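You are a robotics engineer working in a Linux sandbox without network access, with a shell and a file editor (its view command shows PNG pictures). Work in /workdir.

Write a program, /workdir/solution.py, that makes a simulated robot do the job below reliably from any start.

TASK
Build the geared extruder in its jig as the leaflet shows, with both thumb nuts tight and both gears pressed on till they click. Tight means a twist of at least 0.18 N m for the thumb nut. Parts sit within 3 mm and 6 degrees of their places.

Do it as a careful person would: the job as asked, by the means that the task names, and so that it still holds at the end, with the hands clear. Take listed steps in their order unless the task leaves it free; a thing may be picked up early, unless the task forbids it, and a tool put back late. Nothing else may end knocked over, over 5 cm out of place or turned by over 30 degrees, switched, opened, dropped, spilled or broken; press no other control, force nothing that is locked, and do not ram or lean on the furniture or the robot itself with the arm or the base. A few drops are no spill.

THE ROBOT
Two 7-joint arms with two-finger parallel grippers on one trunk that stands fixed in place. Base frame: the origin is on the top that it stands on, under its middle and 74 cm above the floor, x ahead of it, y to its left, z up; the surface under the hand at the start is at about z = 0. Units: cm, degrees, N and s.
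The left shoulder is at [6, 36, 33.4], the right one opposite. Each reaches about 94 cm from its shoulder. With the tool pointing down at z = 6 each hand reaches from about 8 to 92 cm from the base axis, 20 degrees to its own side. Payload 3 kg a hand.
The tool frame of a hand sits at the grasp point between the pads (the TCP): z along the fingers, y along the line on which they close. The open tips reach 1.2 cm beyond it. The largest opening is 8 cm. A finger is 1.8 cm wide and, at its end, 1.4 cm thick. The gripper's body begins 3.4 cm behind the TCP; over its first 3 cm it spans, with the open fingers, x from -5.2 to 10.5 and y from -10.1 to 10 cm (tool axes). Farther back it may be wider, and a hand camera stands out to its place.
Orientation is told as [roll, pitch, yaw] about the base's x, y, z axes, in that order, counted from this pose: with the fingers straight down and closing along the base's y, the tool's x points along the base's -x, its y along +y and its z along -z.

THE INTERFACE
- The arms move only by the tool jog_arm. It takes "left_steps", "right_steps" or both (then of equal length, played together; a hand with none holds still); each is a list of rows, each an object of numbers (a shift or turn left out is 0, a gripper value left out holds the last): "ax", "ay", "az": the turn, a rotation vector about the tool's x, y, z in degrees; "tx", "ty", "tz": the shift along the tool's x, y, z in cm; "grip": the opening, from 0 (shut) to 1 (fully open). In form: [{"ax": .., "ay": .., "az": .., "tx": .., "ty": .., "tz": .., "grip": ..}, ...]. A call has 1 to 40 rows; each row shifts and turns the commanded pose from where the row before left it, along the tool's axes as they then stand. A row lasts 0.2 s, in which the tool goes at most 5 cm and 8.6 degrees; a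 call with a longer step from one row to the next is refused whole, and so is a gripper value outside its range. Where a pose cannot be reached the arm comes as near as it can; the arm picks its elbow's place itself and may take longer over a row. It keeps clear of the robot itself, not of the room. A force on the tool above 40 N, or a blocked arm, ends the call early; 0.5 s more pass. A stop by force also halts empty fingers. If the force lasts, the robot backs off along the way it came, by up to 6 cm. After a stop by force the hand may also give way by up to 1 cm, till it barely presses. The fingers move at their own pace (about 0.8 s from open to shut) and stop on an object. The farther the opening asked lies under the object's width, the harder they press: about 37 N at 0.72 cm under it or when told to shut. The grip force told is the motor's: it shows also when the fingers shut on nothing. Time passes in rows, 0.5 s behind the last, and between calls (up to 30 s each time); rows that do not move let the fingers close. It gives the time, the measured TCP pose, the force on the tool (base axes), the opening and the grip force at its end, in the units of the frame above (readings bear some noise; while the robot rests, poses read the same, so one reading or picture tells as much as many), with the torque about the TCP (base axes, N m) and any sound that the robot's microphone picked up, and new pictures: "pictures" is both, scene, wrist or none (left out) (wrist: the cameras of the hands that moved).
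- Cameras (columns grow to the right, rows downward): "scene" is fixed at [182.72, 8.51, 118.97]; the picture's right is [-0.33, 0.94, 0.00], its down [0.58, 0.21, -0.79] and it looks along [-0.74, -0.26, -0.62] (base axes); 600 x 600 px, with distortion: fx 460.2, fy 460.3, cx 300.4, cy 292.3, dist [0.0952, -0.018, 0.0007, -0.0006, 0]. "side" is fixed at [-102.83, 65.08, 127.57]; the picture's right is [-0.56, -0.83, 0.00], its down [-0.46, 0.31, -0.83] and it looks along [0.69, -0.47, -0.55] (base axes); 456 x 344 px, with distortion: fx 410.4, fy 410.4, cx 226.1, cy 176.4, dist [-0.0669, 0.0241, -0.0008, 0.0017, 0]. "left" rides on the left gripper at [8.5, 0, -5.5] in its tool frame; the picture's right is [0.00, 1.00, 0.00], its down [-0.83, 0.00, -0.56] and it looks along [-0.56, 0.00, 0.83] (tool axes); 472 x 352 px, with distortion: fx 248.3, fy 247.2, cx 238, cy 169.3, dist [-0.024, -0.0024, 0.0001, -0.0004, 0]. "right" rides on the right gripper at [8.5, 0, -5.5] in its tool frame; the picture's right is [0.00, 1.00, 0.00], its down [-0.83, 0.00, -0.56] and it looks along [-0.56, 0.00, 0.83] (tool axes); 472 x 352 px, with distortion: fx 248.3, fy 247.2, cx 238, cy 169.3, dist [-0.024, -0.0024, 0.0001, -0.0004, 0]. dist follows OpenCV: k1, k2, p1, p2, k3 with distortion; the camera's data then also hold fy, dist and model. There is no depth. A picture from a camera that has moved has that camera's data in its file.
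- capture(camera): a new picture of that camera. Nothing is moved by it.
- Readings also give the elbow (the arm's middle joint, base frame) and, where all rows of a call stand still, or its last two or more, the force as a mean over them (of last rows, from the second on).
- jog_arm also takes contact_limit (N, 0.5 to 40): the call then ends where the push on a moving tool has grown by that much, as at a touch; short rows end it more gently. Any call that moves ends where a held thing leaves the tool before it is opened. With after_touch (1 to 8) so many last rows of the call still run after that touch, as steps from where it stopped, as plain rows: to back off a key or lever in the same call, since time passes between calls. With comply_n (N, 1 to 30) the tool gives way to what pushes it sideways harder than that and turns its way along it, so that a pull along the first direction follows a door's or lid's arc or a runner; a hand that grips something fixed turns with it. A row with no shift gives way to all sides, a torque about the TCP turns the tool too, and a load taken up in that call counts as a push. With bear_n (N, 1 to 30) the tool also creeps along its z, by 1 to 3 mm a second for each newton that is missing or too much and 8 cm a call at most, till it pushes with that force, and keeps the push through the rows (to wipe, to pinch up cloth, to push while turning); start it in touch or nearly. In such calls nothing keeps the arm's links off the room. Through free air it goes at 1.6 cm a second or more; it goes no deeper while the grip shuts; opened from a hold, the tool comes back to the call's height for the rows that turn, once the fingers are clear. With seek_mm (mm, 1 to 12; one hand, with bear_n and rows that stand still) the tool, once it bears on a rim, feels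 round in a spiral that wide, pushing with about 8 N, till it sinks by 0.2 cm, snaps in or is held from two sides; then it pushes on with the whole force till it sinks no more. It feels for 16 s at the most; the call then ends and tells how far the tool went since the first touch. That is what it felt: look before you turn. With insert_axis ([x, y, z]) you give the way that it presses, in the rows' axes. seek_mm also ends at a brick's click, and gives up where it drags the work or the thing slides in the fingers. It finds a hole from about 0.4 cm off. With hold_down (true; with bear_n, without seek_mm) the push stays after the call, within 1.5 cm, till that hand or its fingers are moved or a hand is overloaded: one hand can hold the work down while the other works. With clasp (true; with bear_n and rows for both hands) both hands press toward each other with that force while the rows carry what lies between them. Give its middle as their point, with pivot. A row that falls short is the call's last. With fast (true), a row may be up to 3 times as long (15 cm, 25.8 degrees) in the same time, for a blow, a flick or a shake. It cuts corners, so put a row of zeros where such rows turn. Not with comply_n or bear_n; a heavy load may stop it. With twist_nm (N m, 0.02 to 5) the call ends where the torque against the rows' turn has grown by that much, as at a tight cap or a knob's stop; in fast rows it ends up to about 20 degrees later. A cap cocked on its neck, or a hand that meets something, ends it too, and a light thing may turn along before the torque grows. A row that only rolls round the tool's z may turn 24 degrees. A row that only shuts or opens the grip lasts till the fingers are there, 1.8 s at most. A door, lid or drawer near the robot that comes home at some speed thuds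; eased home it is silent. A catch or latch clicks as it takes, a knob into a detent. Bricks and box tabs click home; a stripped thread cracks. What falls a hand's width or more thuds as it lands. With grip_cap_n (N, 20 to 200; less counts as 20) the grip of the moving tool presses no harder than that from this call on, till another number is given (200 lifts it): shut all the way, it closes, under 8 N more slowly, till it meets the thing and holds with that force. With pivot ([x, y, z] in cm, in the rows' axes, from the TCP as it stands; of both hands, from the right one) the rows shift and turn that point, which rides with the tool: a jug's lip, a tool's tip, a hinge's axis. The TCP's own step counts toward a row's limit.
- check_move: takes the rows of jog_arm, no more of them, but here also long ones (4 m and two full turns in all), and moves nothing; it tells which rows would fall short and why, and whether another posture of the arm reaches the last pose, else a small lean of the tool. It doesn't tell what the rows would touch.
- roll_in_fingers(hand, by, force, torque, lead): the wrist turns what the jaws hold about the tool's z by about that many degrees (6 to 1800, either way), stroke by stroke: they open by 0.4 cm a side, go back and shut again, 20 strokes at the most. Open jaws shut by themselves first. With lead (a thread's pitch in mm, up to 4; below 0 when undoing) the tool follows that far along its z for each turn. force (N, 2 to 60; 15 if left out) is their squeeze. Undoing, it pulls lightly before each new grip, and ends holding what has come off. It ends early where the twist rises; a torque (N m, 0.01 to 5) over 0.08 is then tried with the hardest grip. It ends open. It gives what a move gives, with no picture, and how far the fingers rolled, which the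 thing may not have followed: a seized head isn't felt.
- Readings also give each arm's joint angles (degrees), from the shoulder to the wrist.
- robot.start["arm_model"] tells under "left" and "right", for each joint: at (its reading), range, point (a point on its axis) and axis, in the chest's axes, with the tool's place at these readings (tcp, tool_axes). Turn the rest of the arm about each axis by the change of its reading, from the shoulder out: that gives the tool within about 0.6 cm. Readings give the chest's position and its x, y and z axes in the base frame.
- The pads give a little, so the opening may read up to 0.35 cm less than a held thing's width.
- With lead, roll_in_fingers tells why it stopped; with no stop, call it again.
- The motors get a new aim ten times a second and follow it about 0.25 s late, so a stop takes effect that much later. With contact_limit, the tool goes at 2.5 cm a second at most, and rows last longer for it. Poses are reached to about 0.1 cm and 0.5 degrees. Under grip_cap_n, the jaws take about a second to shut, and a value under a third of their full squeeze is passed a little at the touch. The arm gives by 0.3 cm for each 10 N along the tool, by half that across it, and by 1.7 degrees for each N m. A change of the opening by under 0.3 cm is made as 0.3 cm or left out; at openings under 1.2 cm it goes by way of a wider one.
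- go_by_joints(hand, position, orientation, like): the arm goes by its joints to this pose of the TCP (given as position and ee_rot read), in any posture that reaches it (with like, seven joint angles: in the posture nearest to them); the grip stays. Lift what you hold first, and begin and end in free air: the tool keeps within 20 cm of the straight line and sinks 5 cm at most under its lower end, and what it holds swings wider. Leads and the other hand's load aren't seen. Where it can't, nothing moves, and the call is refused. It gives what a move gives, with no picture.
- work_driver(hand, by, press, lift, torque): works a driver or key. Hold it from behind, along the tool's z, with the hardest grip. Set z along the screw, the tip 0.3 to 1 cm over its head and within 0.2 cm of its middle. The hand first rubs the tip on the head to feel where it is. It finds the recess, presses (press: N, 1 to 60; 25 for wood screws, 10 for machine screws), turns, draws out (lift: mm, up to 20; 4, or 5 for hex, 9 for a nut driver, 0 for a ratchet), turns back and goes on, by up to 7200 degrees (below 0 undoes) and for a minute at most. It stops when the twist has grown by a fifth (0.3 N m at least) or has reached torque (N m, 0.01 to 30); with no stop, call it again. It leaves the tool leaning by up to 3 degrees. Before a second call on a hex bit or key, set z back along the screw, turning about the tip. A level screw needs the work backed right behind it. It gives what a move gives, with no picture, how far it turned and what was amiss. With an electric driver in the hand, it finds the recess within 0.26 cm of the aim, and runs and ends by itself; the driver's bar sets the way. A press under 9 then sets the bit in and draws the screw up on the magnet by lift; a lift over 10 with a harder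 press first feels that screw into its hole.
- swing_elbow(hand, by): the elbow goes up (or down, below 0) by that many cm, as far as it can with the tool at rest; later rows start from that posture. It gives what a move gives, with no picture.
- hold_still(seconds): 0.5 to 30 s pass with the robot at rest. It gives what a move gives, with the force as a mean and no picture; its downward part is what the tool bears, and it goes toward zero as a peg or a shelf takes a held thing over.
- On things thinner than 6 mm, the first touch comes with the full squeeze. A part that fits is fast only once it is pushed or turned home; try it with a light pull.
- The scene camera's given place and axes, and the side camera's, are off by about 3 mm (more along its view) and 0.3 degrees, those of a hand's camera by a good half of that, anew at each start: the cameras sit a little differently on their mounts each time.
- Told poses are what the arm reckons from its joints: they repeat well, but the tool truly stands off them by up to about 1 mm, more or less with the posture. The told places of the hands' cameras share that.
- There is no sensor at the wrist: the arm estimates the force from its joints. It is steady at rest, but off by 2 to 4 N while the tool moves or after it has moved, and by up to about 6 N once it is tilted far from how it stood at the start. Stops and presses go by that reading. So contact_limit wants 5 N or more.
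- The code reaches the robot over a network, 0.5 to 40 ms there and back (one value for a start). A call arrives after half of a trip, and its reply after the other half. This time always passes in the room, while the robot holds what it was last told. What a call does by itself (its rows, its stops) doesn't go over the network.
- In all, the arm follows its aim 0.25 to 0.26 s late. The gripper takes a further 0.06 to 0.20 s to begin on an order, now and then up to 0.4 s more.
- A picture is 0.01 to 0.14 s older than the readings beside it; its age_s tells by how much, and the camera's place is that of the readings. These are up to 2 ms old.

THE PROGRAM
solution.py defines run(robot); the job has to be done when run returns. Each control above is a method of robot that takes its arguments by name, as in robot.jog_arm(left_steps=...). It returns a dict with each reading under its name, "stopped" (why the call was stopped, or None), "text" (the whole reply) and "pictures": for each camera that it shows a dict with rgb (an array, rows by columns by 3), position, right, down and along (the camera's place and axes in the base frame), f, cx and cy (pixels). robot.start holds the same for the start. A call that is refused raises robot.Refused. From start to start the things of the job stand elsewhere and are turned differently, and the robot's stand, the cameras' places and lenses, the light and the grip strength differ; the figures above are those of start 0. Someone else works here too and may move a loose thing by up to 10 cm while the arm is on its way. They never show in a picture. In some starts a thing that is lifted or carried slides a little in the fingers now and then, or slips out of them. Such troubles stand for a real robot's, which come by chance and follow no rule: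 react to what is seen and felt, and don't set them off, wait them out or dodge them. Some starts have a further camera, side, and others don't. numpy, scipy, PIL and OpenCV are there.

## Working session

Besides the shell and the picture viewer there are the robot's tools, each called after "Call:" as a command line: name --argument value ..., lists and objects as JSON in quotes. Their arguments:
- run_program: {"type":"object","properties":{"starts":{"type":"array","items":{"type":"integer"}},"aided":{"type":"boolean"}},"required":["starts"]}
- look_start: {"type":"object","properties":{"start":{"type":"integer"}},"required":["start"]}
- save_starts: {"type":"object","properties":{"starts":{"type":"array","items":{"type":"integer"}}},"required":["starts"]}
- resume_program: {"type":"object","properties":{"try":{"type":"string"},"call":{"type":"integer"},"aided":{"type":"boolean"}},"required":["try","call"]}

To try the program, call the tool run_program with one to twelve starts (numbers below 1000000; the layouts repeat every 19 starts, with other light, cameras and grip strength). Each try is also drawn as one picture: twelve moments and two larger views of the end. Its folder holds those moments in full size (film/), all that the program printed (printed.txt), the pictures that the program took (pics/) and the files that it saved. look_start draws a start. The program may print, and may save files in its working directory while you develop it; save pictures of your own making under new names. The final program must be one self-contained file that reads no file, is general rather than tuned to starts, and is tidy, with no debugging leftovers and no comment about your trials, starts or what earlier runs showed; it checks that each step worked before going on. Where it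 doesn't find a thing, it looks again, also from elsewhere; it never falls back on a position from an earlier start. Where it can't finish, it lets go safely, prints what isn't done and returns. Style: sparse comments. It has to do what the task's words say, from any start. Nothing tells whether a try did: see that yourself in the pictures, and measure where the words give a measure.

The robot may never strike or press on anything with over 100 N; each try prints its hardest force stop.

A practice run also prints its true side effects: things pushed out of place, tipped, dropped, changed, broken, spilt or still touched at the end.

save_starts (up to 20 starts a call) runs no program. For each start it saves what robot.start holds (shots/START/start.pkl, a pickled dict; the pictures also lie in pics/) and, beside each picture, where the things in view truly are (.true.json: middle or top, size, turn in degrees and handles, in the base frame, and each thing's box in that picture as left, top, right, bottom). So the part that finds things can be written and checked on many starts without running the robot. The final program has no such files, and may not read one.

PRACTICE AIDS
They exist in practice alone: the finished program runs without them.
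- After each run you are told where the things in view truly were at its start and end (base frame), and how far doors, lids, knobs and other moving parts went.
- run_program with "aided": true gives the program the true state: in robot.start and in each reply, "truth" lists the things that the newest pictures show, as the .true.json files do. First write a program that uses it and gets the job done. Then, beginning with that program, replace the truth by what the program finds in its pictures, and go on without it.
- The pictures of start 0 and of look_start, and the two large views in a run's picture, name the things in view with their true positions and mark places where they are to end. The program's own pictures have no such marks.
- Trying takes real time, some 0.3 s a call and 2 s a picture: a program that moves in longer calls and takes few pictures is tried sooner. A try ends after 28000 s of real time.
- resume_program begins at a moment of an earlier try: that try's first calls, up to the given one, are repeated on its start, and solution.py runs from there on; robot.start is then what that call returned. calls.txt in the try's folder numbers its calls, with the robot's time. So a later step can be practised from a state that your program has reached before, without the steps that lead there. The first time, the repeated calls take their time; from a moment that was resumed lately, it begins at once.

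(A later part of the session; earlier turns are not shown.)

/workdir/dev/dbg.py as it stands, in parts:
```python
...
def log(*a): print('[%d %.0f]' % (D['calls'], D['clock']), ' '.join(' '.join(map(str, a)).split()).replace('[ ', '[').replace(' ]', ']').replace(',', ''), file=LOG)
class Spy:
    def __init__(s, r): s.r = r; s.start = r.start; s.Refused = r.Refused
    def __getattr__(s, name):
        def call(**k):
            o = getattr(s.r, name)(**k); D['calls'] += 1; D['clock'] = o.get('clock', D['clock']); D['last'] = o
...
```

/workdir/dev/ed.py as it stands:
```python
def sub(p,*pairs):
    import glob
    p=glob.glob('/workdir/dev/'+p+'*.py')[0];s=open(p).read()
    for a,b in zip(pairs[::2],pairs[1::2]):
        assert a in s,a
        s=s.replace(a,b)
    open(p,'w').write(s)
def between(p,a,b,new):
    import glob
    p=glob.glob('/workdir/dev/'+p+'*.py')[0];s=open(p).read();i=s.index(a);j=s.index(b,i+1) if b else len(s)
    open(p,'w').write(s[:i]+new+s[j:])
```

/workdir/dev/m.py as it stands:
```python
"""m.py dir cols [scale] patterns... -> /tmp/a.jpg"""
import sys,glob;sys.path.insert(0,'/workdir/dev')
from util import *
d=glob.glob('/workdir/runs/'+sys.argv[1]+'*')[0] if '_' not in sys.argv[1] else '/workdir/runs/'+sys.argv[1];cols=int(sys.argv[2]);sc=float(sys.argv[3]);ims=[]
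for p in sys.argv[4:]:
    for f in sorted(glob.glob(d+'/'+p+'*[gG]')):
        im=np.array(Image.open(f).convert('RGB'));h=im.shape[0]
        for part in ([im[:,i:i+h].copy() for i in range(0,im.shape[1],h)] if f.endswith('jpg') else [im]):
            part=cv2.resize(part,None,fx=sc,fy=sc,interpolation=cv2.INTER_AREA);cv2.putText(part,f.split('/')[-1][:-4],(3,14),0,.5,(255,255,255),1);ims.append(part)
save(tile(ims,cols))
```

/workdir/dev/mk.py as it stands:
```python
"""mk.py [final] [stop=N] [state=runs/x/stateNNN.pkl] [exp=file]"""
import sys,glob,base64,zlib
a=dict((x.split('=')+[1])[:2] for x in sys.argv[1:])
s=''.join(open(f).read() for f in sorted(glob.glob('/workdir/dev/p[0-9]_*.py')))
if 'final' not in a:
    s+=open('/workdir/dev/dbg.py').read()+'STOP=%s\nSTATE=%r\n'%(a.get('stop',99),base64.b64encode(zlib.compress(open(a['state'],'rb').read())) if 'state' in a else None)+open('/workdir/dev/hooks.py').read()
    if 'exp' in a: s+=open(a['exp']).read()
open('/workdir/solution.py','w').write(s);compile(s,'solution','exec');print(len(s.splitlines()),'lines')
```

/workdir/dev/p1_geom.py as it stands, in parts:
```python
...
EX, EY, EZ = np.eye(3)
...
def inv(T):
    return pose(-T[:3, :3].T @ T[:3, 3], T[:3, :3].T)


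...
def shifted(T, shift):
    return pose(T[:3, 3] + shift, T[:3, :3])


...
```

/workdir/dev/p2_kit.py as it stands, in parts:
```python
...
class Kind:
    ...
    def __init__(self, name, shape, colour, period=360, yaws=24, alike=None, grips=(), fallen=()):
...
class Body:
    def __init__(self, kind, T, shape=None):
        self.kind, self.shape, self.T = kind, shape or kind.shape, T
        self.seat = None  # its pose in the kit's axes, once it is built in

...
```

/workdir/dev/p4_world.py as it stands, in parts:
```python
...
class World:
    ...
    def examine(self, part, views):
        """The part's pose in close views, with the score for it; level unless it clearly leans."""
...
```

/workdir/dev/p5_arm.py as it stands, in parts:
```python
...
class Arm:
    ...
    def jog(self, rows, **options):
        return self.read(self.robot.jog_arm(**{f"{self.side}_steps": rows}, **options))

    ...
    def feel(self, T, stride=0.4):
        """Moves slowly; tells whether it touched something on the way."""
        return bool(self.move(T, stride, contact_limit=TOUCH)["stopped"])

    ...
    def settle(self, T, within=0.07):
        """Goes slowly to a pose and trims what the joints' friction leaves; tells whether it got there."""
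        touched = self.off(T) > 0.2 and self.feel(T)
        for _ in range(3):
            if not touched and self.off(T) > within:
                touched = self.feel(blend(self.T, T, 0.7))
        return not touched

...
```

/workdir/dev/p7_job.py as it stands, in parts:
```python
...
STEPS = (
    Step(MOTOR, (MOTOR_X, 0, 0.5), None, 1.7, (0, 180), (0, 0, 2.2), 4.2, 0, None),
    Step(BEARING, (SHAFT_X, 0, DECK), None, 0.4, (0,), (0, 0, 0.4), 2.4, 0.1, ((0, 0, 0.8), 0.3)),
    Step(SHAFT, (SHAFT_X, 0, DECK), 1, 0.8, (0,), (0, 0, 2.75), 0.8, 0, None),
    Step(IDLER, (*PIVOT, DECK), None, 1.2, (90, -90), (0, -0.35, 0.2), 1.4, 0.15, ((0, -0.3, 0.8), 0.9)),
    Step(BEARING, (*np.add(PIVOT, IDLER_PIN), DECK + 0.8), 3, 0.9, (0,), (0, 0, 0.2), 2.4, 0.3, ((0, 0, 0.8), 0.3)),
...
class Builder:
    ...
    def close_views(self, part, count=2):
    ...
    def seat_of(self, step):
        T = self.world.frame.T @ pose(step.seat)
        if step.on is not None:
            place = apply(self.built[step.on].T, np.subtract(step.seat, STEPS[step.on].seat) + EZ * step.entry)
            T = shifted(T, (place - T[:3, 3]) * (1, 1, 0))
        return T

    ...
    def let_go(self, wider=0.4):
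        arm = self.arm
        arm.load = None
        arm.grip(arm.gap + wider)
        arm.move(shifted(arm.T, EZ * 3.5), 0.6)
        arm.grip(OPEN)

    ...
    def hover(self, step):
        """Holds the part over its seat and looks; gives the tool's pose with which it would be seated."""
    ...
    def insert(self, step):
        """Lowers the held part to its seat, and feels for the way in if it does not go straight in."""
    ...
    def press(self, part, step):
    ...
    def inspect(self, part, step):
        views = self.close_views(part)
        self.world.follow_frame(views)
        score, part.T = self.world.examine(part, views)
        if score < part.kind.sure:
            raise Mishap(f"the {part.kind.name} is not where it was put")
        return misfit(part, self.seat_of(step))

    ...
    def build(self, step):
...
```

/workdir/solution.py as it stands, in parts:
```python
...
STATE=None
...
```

```bash
cd /workdir && ls runs/010_start0 | head -100 && tail -60 runs/010_start0/log.txt && ls runs/002* runs/002*/pics
```

```text
calls.txt
d025_ex.jpg
d027_tr.jpg
d034_ld.jpg
d036_ld.jpg
d036_tr.jpg
d045_ex.jpg
d045_tr.jpg
d049_ex.jpg
d051_tr.jpg
d057_ld.jpg
d059_ld.jpg
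d059_tr.jpg
d069_ex.jpg
d069_tr.jpg
d073_ex.jpg
d075_tr.jpg
d084_ld.jpg
d086_ld.jpg
d086_tr.jpg
d098_ex.jpg
d098_tr.jpg
d112_ex.jpg
d114_tr.jpg
d121_ld.jpg
d131_ex.jpg
d133_tr.jpg
d139_ld.jpg
d141_ld.jpg
d141_tr.jpg
d151_ex.jpg
d151_tr.jpg
d155_ex.jpg
d157_tr.jpg
d166_ld.jpg
d168_ld.jpg
d168_tr.jpg
d178_ld.jpg
d178_tr.jpg
d182_ld.jpg
d182_tr.jpg
events.pkl
film
film.png
log.txt
pics
printed.txt
solution.py
state021.pkl
state034.pkl
state045.pkl
state057.pkl
state069.pkl
state084.pkl
state098.pkl
state139.pkl
state151.pkl
state166.pkl
state184.pkl
[141 340] load gap 1.27 score 0.63 change [0. -0. 0.] [0. -0. 0.03] | true [44.0 6.5 7.1] yaw -180.0 tilt 5 err [-0. 0.26 0.1]
[141 340] track frame 0.52 moved [-0. -0.02 -0.] 0.0
[142 343] settle [0 3 3 3]
[143 344] TOUCH p [43.97 3.51 5.95] F [0.0 0.9 0.8] Tz 0.09 gap 1.27
[144 350] {'bear_n': 10 'seek_mm': 3} SANK {' since the first touch': [-0.02 0.1 -1.51]} p [43.98 3.61 4.41] F [0.0 1.1 2.2] Tz 0.06 gap 1.27
[144 350] inserted None at [0.03 0.2 -0.1] yaw 0.2 tilt 1.7
[151 362] track frame 0.50 moved [-0.02 0.01 0.] -0.0
[151 362] examine idler arm 0.73 [43.93 3.9 2.98] yaw 1.0 tilt 0.0 | true [43.9 6.7 4.0] yaw -179.0 tilt 0 err [-0.01 0.06 -0.02]
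[151 362] MISFIT [0.05 -0.01 1.02]
[151 362] === STEP 4 bearing real 505
[151 362] plan 0.88 right gap 3.8 yaw 75 lean 0 direct
[155 374] examine bearing 0.71 [75.7 -2.94 1.61] yaw 0.0 tilt 0.0 | true [75.7 -3.0 2.0] yaw -180.0 tilt 0 err [-0. 0.06 0.01]
[155 374] plan 0.84 right gap 3.8 yaw 75 lean 0 direct
[157 380] track bearing 0.68 moved [-0.02 -0. 0.] 0.0
[159 385] settle [0 0 2 3]
[163 388] settle [-3 -2 -7 2] [6 0 7 3] [-2 4 -1 2]
[166 393] load gap 2.20 score 0.71 change [-0.06 0.01 -0.] [-0. -0. -0.] | true [75.7 -3.0 5.0] yaw 180.0 tilt 0 err [-0.06 0.15 -0.03]
[168 401] load gap 2.20 score 0.68 change [-0.02 -0. -0.] [0. -0.02 0.] | true [44.2 5.8 7.0] yaw 105.0 tilt 1 err [-0. 0.09 0.01]
[168 401] track frame 0.52 moved [0.01 0.01 0.] 0.0
[172 408] settle [8 -2 4 4] [-7 5 4 3] [1 -6 -9 4] [-1 -5 7 3]
[173 410] TOUCH p [44.27 6.05 6.14] F [0.4 1.2 1.4] Tz 0.02 gap 2.2
[174 418] {'bear_n': 10 'seek_mm': 3} SANK {' since the first touch': [0.09 -0.17 -0.35]} p [44.37 5.89 5.73] F [-1.9 4.4 0.9] Tz -0.08 gap 2.2
[175 435] {'bear_n': 10 'seek_mm': 4} {' since the first touch': [-0.4 0.21 0.0]} p [43.99 6.12 5.71] F [1.4 5.5 4.5] Tz 0.06 gap 2.2
[178 440] load gap 2.20 score 0.68 change [-0. 0. -0.] [0. -0.03 0.] | true [44.3 5.8 7.1] yaw 105.0 tilt 0 err [0. 0.11 0.03]
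[178 440] track frame 0.39 moved [0.03 0.1 0.] 0.0
[179 445] TOUCH p [44.21 6.16 6.86] F [0.1 0.9 1.6] Tz -0.02 gap 2.2
[179 445] settle [-4 5 46 4]
[182 451] load gap 2.20 score 0.68 change [-0. 0. -0.] [0. -0.03 0.] | true [44.3 6.0 7.1] yaw 105.0 tilt 0 err [0.05 0.15 0.02]
[182 451] track frame 0.38 moved [0.01 0.03 0.] -0.0
[183 455] TOUCH p [44.27 6.14 6.88] F [0.2 -0.4 1.0] Tz 0.07 gap 2.2
[183 455] settle [2 0 48 3]
Traceback (most recent call last):
  File "solution.py", line 1592, in run
    try: _run(Spy(robot))
         ~~~~^^^^^^^^^^^^
  File "solution.py", line 1473, in run
    builder.build(step)
    ~~~~~~~~~~~~~^^^^^^
  File "solution.py", line 1521, in <lambda>
    setattr(cls, name, lambda *a, **k: f(orig, *a, **k))
                                       ~^^^^^^^^^^^^^^^
  File "solution.py", line 1584, in _
    keep(b); log('=== STEP', len(b.built), step.kind.name, 'real %.0f' % (time.time() - D['t0'])); return orig(b, step)
                                                                                                          ~~~~^^^^^^^^^
  File "solution.py", line 1463, in build
    self.attempt(step)
    ~~~~~~~~~~~~^^^^^^
  File "solution.py", line 1454, in attempt
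    self.insert(step)
    ~~~~~~~~~~~^^^^^^
  File "solution.py", line 1521, in <lambda>
    setattr(cls, name, lambda *a, **k: f(orig, *a, **k))
                                       ~^^^^^^^^^^^^^^^
  File "solution.py", line 1580, in _
    keep(b); r = orig(b, step, *a); log('inserted', r, 'at', brief(inv(b.seat_of(step)) @ b.arm.T @ b.arm.held)); return r
                 ~~~~^^^^^^^^^^^^^
  File "solution.py", line 1408, in insert
    raise Mishap(f"the {step.kind.name} does not go in")
<run_path>.Mishap: the bearing does not go in
[184 457] END real 716 cpu 101 built 4
runs/002_start0:
calls.txt
film
film.png
pics
printed.txt
solution.py

runs/002_start0/pics:
000_left.json
000_left.png
000_right.json
000_right.png
000_scene.json
000_scene.png
000_side.json
000_side.png
005_left.json
005_left.png
007_left.json
007_left.png
009_left.json
009_left.png
012_left.json
012_left.png
014_left.json
014_left.png
016_left.json
016_left.png
018_left.json
018_left.png
021_left.json
021_left.png
023_left.json
023_left.png
025_left.json
025_left.png
026_scene.json
026_scene.png
```

View /workdir/start0/pics/000_scene.png

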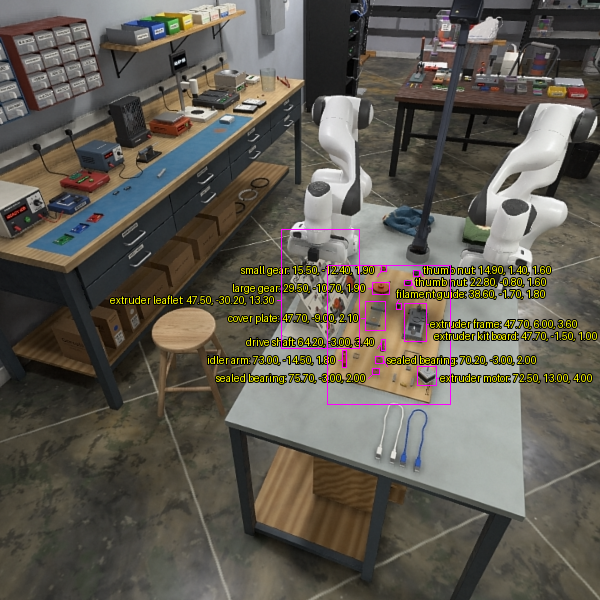

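```bash
cd /workdir && python3 dev/m.py 002_start0 3 1.3 pics/007_left pics/009_left pics/012_left pics/014_left pics/016_left pics/018_left pics/021_left pics/023_left pics/025_left && cp /tmp/a.jpg /tmp/b.jpg && python3 dev/m.py 010_start0 3 1 d151_ex d168_tr d178_tr d182_tr
```

```text
(no output)
```

View /tmp/b.jpg

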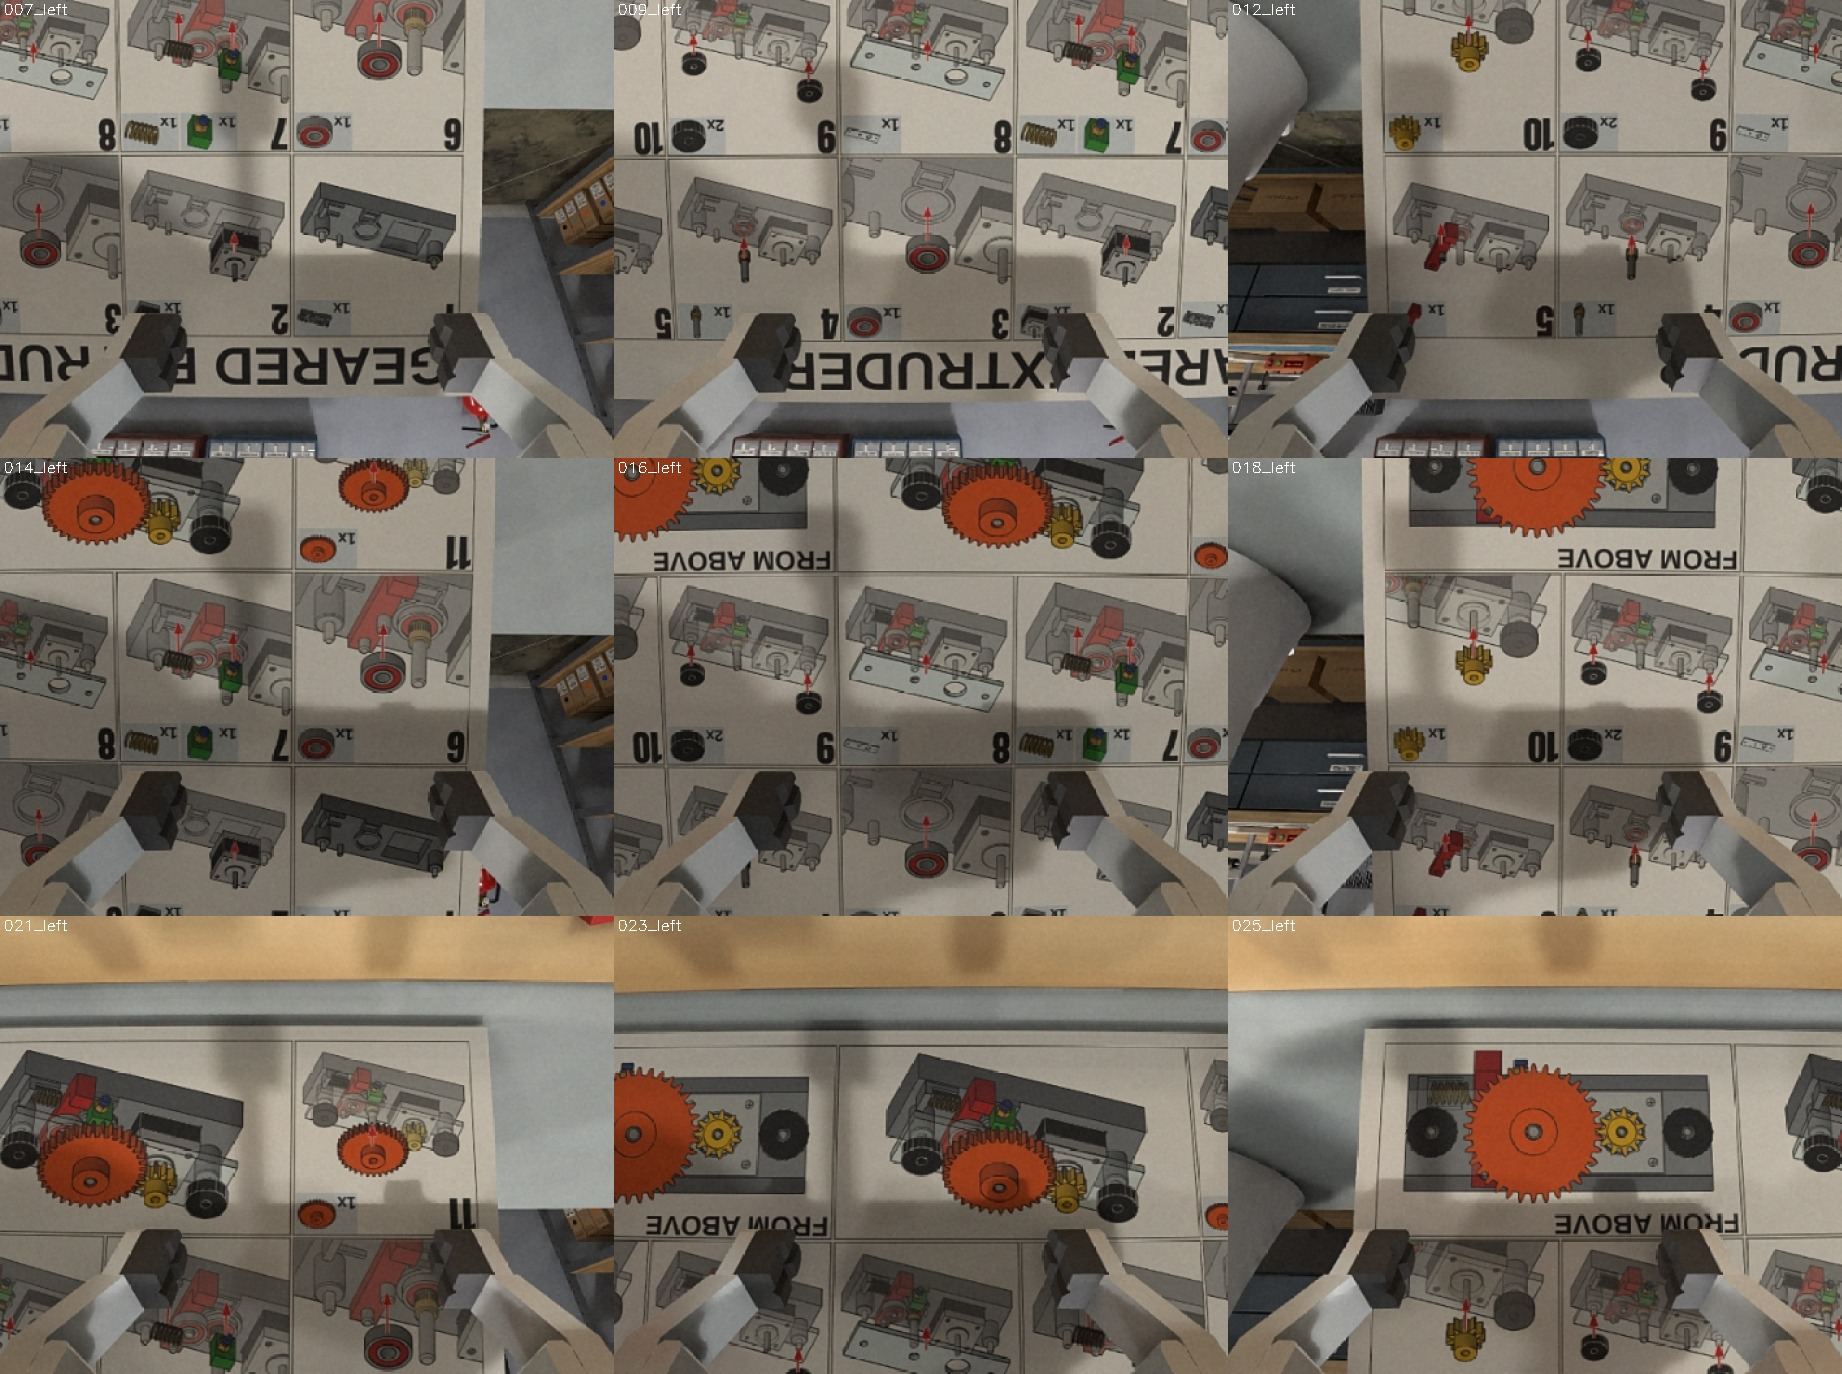

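View /tmp/a.jpg

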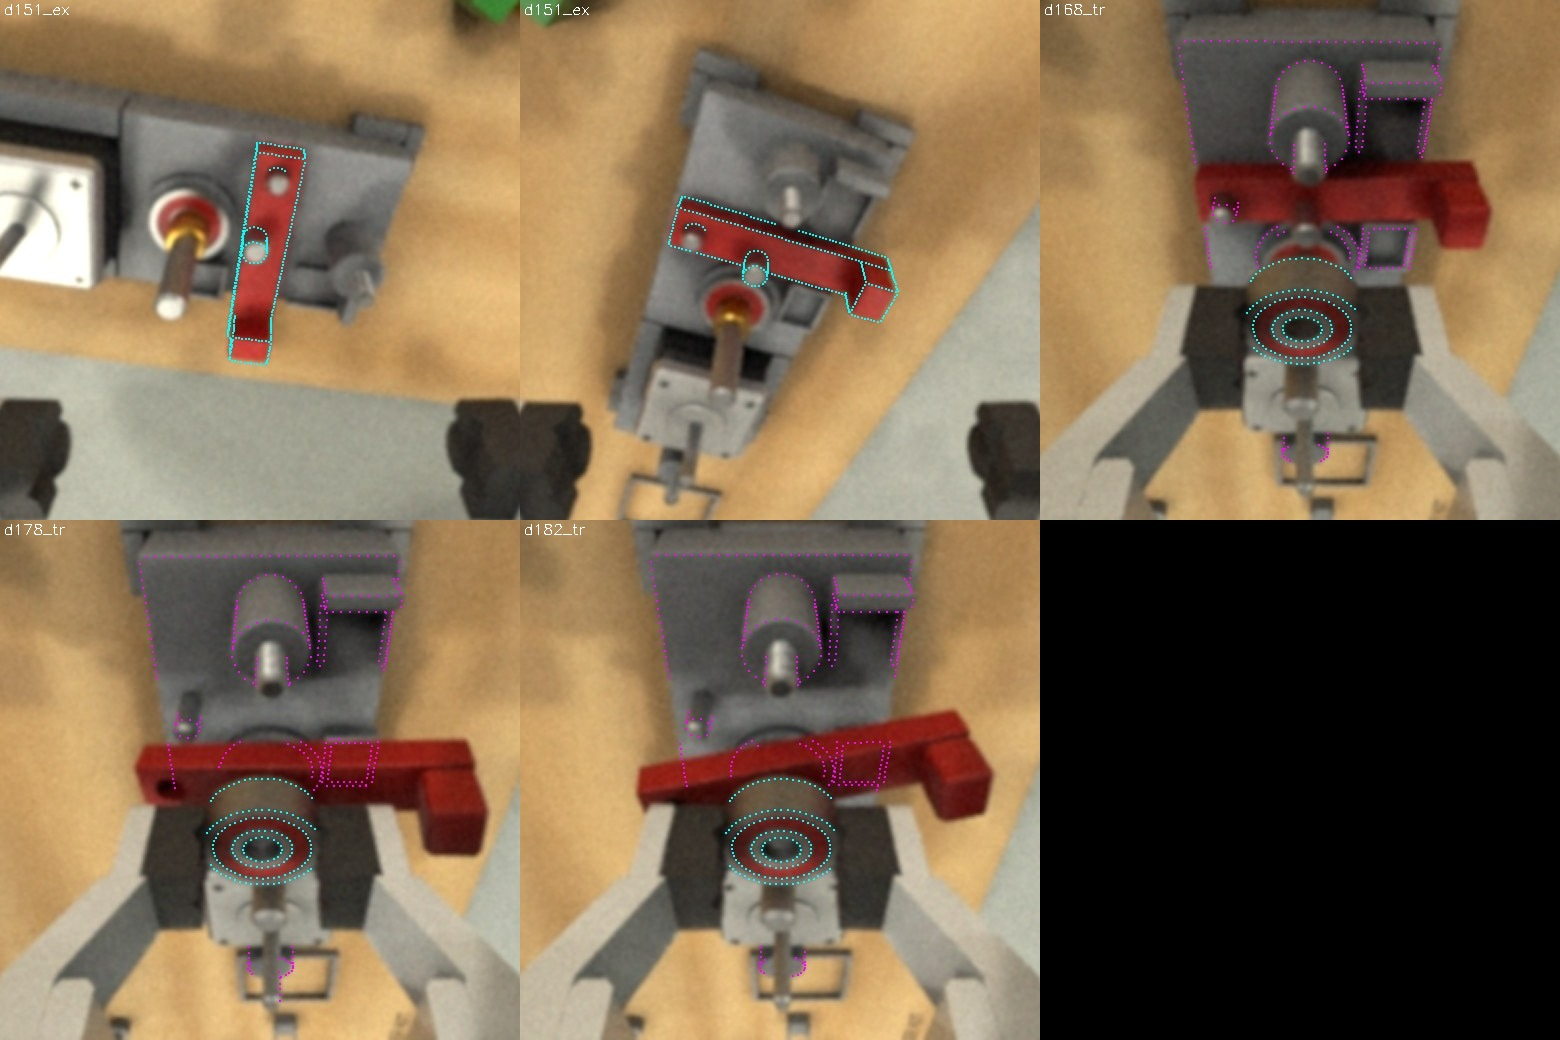

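```bash
cd /workdir && cat > /tmp/e1.py <<'E'
def experiment(b):
    arm=b.arm; step=STEPS[4]; part=arm.load
    tool=b.hover(step); log('seat tool', tool[:3,3])
    arm.settle(shifted(tool, EZ * (step.entry + 0.3)), 0.05)
    arm.feel(shifted(arm.T, EZ * (tool[2, 3] - arm.T[2, 3])), 0.12)
    r=arm.jog([{}] * 3, bear_n=10, seek_mm=3); log(r['text'])
    for f in (14,18,24):
        r=arm.jog([{}] * 8, bear_n=f); log(r['text'][-300:])
    b.let_go(); part.T=b.seat_of(step)
    b.inspect(part, step)
    b.press(part, step)
    b.inspect(part, step)
    part.seat = inv(b.world.frame.T) @ part.T; b.built.append(part)
    b.world.examine(b.built[3], b.close_views(b.built[3]))
    for s in STEPS[5:8]: b.build(s)
E
python3 dev/mk.py state=runs/010_start0/state166.pkl exp=/tmp/e1.py; sed -n 164,170p runs/010_start0/calls.txt | cut -c1-200
```

```text
1612 lines
164 389.6 s jog_arm
165 392.0 s jog_arm
166 392.8 s jog_arm
167 400.1 s jog_arm
168 400.8 s jog_arm
169 405.8 s jog_arm
170 406.5 s jog_arm
```

Call:
resume_program --try "010_start0" --call 166 --aided true

```text
start 0: the program crashed; ended at 393 s after 0 calls; force stops 0; side effects: ex bearing is still touched; picture: runs/011_start0/film.png
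truly, at the start (base frame, cm): extruder motor middle [72.5, 13.0, 4.0], turned -129.0 degrees; sealed bearing middle [75.7, -3.0, 2.0], turned 180.0 degrees; drive shaft middle [64.2, -3.0, 3.4], turned 180.0 degrees; idler arm middle [73.0, -14.5, 1.8], turned 103.0 degrees; sealed bearing middle [70.2, -3.0, 2.0], turned 180.0 degrees; idler spring middle [77.8, 6.7, 1.4], turned -98.0 degrees; filament guide middle [38.6, -1.7, 1.8], turned -112.0 degrees; cover plate middle [47.7, -9.0, 2.1], turned -180.0 degrees; thumb nut middle [14.9, 1.4, 1.6], turned 125.0 degrees; thumb nut middle [22.8, -0.8, 1.6], turned 141.0 degrees; small gear middle [15.5, -12.4, 1.9], turned 83.0 degrees; large gear middle [29.5, -10.7, 1.9], turned -111.0 degrees; extruder leaflet middle [47.5, -30.2, 13.3], turned 180.0 degrees; extruder frame middle [47.7, 6.0, 3.6], turned -180.0 degrees; extruder kit board middle [47.7, -1.5, 1.0], turned -180.0 degrees
truly, at the end (base frame, cm): extruder motor middle [50.8, 5.9, 4.5], turned -90.0 degrees; sealed bearing middle [75.7, -3.0, 5.0], turned 180.0 degrees; drive shaft middle [46.3, 5.8, 5.5], turned -96.0 degrees; idler arm middle [43.9, 6.7, 4.0], turned -179.0 degrees; sealed bearing middle [46.3, 5.9, 3.4], turned -123.0 degrees; idler spring middle [77.7, 6.7, 1.4], turned -98.0 degrees; cover plate middle [47.7, -9.0, 2.1], turned -180.0 degrees; thumb nut middle [14.9, 1.4, 1.6], turned 125.0 degrees; thumb nut middle [22.8, -0.8, 1.6], turned 141.0 degrees; large gear middle [29.5, -10.7, 1.9], turned -111.0 degrees; white network lead middle [93.0, 6.0, 0.3]; blue network lead middle [93.0, 12.8, 0.3]; extruder kit board middle [47.7, -1.5, 1.0], turned -180.0 degrees; white network plug middle [104.0, 4.0, 0.6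], turned -90.0 degrees; extruder frame middle [47.6, 5.9, 3.6], turned -180.0 degrees; white network plug middle [104.0, 8.0, 0.6], turned -90.0 degrees
KeyError('left')
Traceback (most recent call last):
  File "solution.py", line 1595, in run
    pickle.dump(EVENTS, open('events.pkl', 'wb')); print('built', len(D['b'].built))
                                                                      ^^^^^^^^^^^^
AttributeError: 'NoneType' object has no attribute 'built'
```

```bash
cd /workdir && python3 - <<'E'
import sys; sys.path.insert(0,'dev')
from ed import *
sub('dbg',"def __init__(s, r): s.r = r; s.start = r.start; s.Refused = r.Refused","""def __init__(s, r):
        s.r = r; s.start = dict(r.start); s.Refused = r.Refused
        if STATE: s.start['pictures'] = {k: dict(position=[0, 0, 0], right=EX, down=EY, along=EZ) for k in ('left', 'right')}""")
E
python3 dev/mk.py state=runs/010_start0/state166.pkl exp=/tmp/e1.py
```

```text
1614 lines
```

Call:
resume_program --try "010_start0" --call 166 --aided true

```text
start 0: the program ran to its end; ended at 528 s after 56 calls; force stops 0; side effects: none; picture: runs/012_start0/film.png
truly, at the start (base frame, cm): extruder motor middle [72.5, 13.0, 4.0], turned -129.0 degrees; sealed bearing middle [75.7, -3.0, 2.0], turned 180.0 degrees; drive shaft middle [64.2, -3.0, 3.4], turned 180.0 degrees; idler arm middle [73.0, -14.5, 1.8], turned 103.0 degrees; sealed bearing middle [70.2, -3.0, 2.0], turned 180.0 degrees; idler spring middle [77.8, 6.7, 1.4], turned -98.0 degrees; filament guide middle [38.6, -1.7, 1.8], turned -112.0 degrees; cover plate middle [47.7, -9.0, 2.1], turned -180.0 degrees; thumb nut middle [14.9, 1.4, 1.6], turned 125.0 degrees; thumb nut middle [22.8, -0.8, 1.6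], turned 141.0 degrees; small gear middle [15.5, -12.4, 1.9], turned 83.0 degrees; large gear middle [29.5, -10.7, 1.9], turned -111.0 degrees; extruder leaflet middle [47.5, -30.2, 13.3], turned 180.0 degrees; extruder frame middle [47.7, 6.0, 3.6], turned -180.0 degrees; extruder kit board middle [47.7, -1.5, 1.0], turned -180.0 degrees
truly, at the end (base frame, cm): extruder motor middle [50.8, 6.0, 4.5], turned -90.0 degrees; sealed bearing middle [44.0, 6.0, 4.4], turned 107.0 degrees; drive shaft middle [46.3, 6.0, 5.5], turned -96.0 degrees; idler arm middle [43.6, 6.7, 4.0], turned -173.0 degrees; sealed bearing middle [46.3, 6.0, 3.4], turned -123.0 degrees; idler spring middle [77.7, 6.7, 1.4], turned -99.0 degrees; filament guide middle [46.0, 12.7, 1.9], turned -163.0 degrees; cover plate middle [47.7, -9.0, 2.1], turned 180.0 degrees; thumb nut middle [14.9, 1.4, 1.6], turned 125.0 degrees; thumb nut middle [22.8, -0.8, 1.6], turned 141.0 degrees; small gear middle [15.5, -12.4, 1.9], turned 83.0 degrees; large gear middle [29.5, -10.7, 1.9], turned -111.0 degrees; extruder frame middle [47.7, 6.0, 3.6], turned -180.0 degrees; extruder kit board middle [47.7, -1.5, 1.0], turned 180.0 degrees; extruder leaflet middle [47.5, -30.2, 13.3], turned 180.0 degrees
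Mishap('the filament guide is not where it was put')
built 5
```

```bash
cd /workdir && cat runs/012_start0/log.txt | cut -c1-900
```

```text
[168 400] load gap 2.20 score 0.70 change [-0.02 -0. -0.] [0. -0.02 0.] | true [44.2 5.8 7.0] yaw 105.0 tilt 0 err [0.01 0.11 0.05]
[168 400] track frame 0.50 moved [0.03 0.04 0.] -0.0
[168 400] seat tool [44.24 6.03 5.2]
[169 405] settle [2 -1 -2 2]
[170 408] TOUCH p [44.32 6.06 5.82] F [0.1 0.2 1.7] Tz 0.01 gap 2.2
[171 425] {'bear_n': 10 'seek_mm': 3} {' since the first touch': [-0.25 -0.03 -0.13]} p [44.05 6.01 5.68] F [0.5 7.0 9.1] Tz -0.06 gap 2.2
[171 425] clock: 424.7 left_position: [35.04 48.03 37.98] left_ee_rot: [-0.1 0.1 0.0] left_ft_force: [-0.1 -1.2 0.5] left_mean force: [0.1 -1.24 0.58] left_wrist_torque: [0.29 -0.28 0.2] left_finger_gap: 7.97 left_grasp_force: 0.0 left_joint angles: [-40.9 -46.7 14.9 151.0 11.2 75.0 -33.4] left_elbow: [-5.8 22.92 60.89] right_position: [44.05 6.01 5.68] right_ee_rot: [0.0 -0.5 -0.2] right_ft_force: [0.5 7.0 9.1] right_mean force: [0.19 1.18 7.88] right_wrist_torque: [-0.37 0.1 -0.06] right_finger_gap: 2.2 right_grasp_force: 37.0 right_joint angles: [38.1 30.2 9.1 122.8 -10.6 27.3 55.5] right_elbow: [23.3 -20.79 56.59] right joints allow a turn about the tool's z of: [110.0 -300.0] the right tool went since the first touch: [-0.25 -0.03 -0.13] chest position: [0.0 -0.0 33.42] chest axes: [[1.0 0.0 0.0001] [0.0 1.0 0.0] [-0.0001 0.0 1.0]]
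[172 427] {'bear_n': 14} p [44.05 6.02 5.67] F [-1.7 5.0 14.3] Tz -0.11 gap 2.2
[172 427] 2.2 right_grasp_force: 37.2 right_joint angles: [38.2 30.3 9.0 122.6 -10.7 27.6 55.7] right_elbow: [23.3 -20.79 56.59] right joints allow a turn about the tool's z of: [110.0 -300.0] chest position: [-0.01 -0.0 33.42] chest axes: [[1.0 0.0 0.0002] [0.0 1.0 0.0] [-0.0002 0.0 1.0]]
[173 429] {'bear_n': 18} p [44.06 6.03 5.67] F [-2.4 4.3 17.0] Tz -0.11 gap 2.2
[173 429] 2.2 right_grasp_force: 36.8 right_joint angles: [38.3 30.3 8.9 122.6 -10.8 27.7 55.8] right_elbow: [23.3 -20.79 56.59] right joints allow a turn about the tool's z of: [110.0 -300.0] chest position: [-0.01 -0.0 33.42] chest axes: [[1.0 0.0 0.0002] [0.0 1.0 0.0] [-0.0002 0.0 1.0]]
[174 431] {'bear_n': 24} p [44.07 6.03 5.66] F [-4.3 2.4 23.6] Tz -0.16 gap 2.2
[174 431] p: 2.2 right_grasp_force: 36.9 right_joint angles: [38.5 30.4 8.7 122.4 -10.9 27.9 56.0] right_elbow: [23.2 -20.7 56.5] right joints allow a turn about the tool's z of: [110.0 -300.0] chest position: [-0.01 -0.0 33.42] chest axes: [[1.0 0.0 0.0003] [0.0 1.0 0.0] [-0.0003 0.0 1.0]]
[181 443] track frame 0.56 moved [-0.03 0.05 0.] 0.2
[181 443] examine bearing 0.77 [44.03 6.02 4.33] yaw -5.1 tilt 0.0 | true [44.1 6.0 4.7] yaw 105.0 tilt 1 err [-0.07 0.02 0.03]
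[181 443] MISFIT [0.22 0.53 0.]
[184 454] settle [3 -8 -1 4]
[185 457] {'contact_limit': 14} TOUCH p [44.25 6.2 6.01] F [0.9 0.3 1.3] Tz 0.01 gap 0.22
[191 467] track frame 0.53 moved [0.04 -0.02 0.] 0.0
[191 467] examine bearing 0.78 [44.1 6.09 4.03] yaw -4.9 tilt 4.2 | true [44.1 6.0 4.4] yaw 106.0 tilt 2 err [-0.02 0.07 0.03]
[191 467] MISFIT [0.2 0.23 4.2]
[195 475] examine idler arm 0.72 [43.91 3.96 2.94] yaw 5.5 tilt 0.0 | true [43.7 6.7 4.0] yaw -174.0 tilt 0 err [-0.05 0.11 -0.06]
[195 475] === STEP 5 filament guide real 192
[195 475] plan 0.57 right gap 2.8 yaw 158 lean 7 direct
[199 484] examine filament guide 0.75 [39.09 -1.79 0.78] yaw 67.9 tilt 0.0 | true [38.6 -1.7 1.8] yaw -112.0 tilt 0 err [0.01 0.1 -0.02]
[199 484] plan 0.44 right gap 2.8 yaw 158 lean 0 direct
[201 492] track filament guide 0.70 moved [-0.03 -0.01 0.] -0.2
[203 496] settle [-4 0 5 2]
[205 499] settle [2 -1 -7 2]
[208 503] load gap 1.30 score 0.73 change [-0.31 -0. 0.18] [0. -0.13 0.03] | true [38.6 -1.7 4.8] yaw -112.0 tilt 1 err [-0.33 0.21 -0.2]
[210 509] load gap 1.30 score 0.72 change [0.01 0.02 0.] [-0. 0. 0.03] | true [45.9 8.5 6.8] yaw -180.0 tilt 0 err [-0.05 0.34 -0.25]
[210 509] track frame 0.55 moved [0.01 -0.03 -0.] 0.0
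[214 514] settle [-3 1 -3 4] [-1 0 -3 5] [-2 1 9 5] [8 2 -7 4]
[215 516] inserted None at [0.1 0.02 0.27] yaw -0.3 tilt 0.3
[222 528] track frame 0.50 moved [-0.02 0.04 0.] 0.0
[222 528] examine filament guide 0.28 [46.46 8.81 6.44] yaw 74.3 tilt 165.4 | true [46.0 12.7 1.9] yaw -163.0 tilt 90 err [0.31 -4.2 3.47]
Traceback (most recent call last):
  File "solution.py", line 1594, in run
    try: _run(Spy(robot))
         ~~~~^^^^^^^^^^^^
  File "solution.py", line 1471, in run
    builder.find_kit()
    ~~~~~~~~~~~~~~~~^^
  File "solution.py", line 1523, in <lambda>
    setattr(cls, name, lambda *a, **k: f(orig, *a, **k))
                                       ~^^^^^^^^^^^^^^^
  File "solution.py", line 1591, in _
    if 'experiment' in globals(): experiment(b); raise SystemExit
                                  ~~~~~~~~~~^^^
  File "solution.py", line 1614, in experiment
    for s in STEPS[5:8]: b.build(s)
                         ~~~~~~~^^^
  File "solution.py", line 1523, in <lambda>
    setattr(cls, name, lambda *a, **k: f(orig, *a, **k))
                                       ~^^^^^^^^^^^^^^^
  File "solution.py", line 1586, in _
    keep(b); log('=== STEP', len(b.built), step.kind.name, 'real %.0f' % (time.time() - D['t0'])); return orig(b, step)
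                                                                                                          ~~~~^^^^^^^^^
  File "solution.py", line 1463, in build
    self.attempt(step)
    ~~~~~~~~~~~~^^^^^^
  File "solution.py", line 1457, in attempt
    self.verify(part, step)
    ~~~~~~~~~~~^^^^^^^^^^^^
  File "solution.py", line 1430, in verify
    aside, proud, angle = self.inspect(part, step)
                          ~~~~~~~~~~~~^^^^^^^^^^^^
  File "solution.py", line 1523, in <lambda>
    setattr(cls, name, lambda *a, **k: f(orig, *a, **k))
                                       ~^^^^^^^^^^^^^^^
  File "solution.py", line 1551, in _
    r = orig(b, *a); log('MISFIT', np.array(r)); return r
  File "solution.py", line 1425, in inspect
    raise Mishap(f"the {part.kind.name} is not where it was put")
<run_path>.Mishap: the filament guide is not where it was put
[222 528] END real 263 cpu 25 built 5
```

```bash
cd /workdir && python3 dev/m.py 012_start0 4 0.9 d191_ex d199_ex d208_ld d210_tr d222_ex
```

```text
(no output)
```

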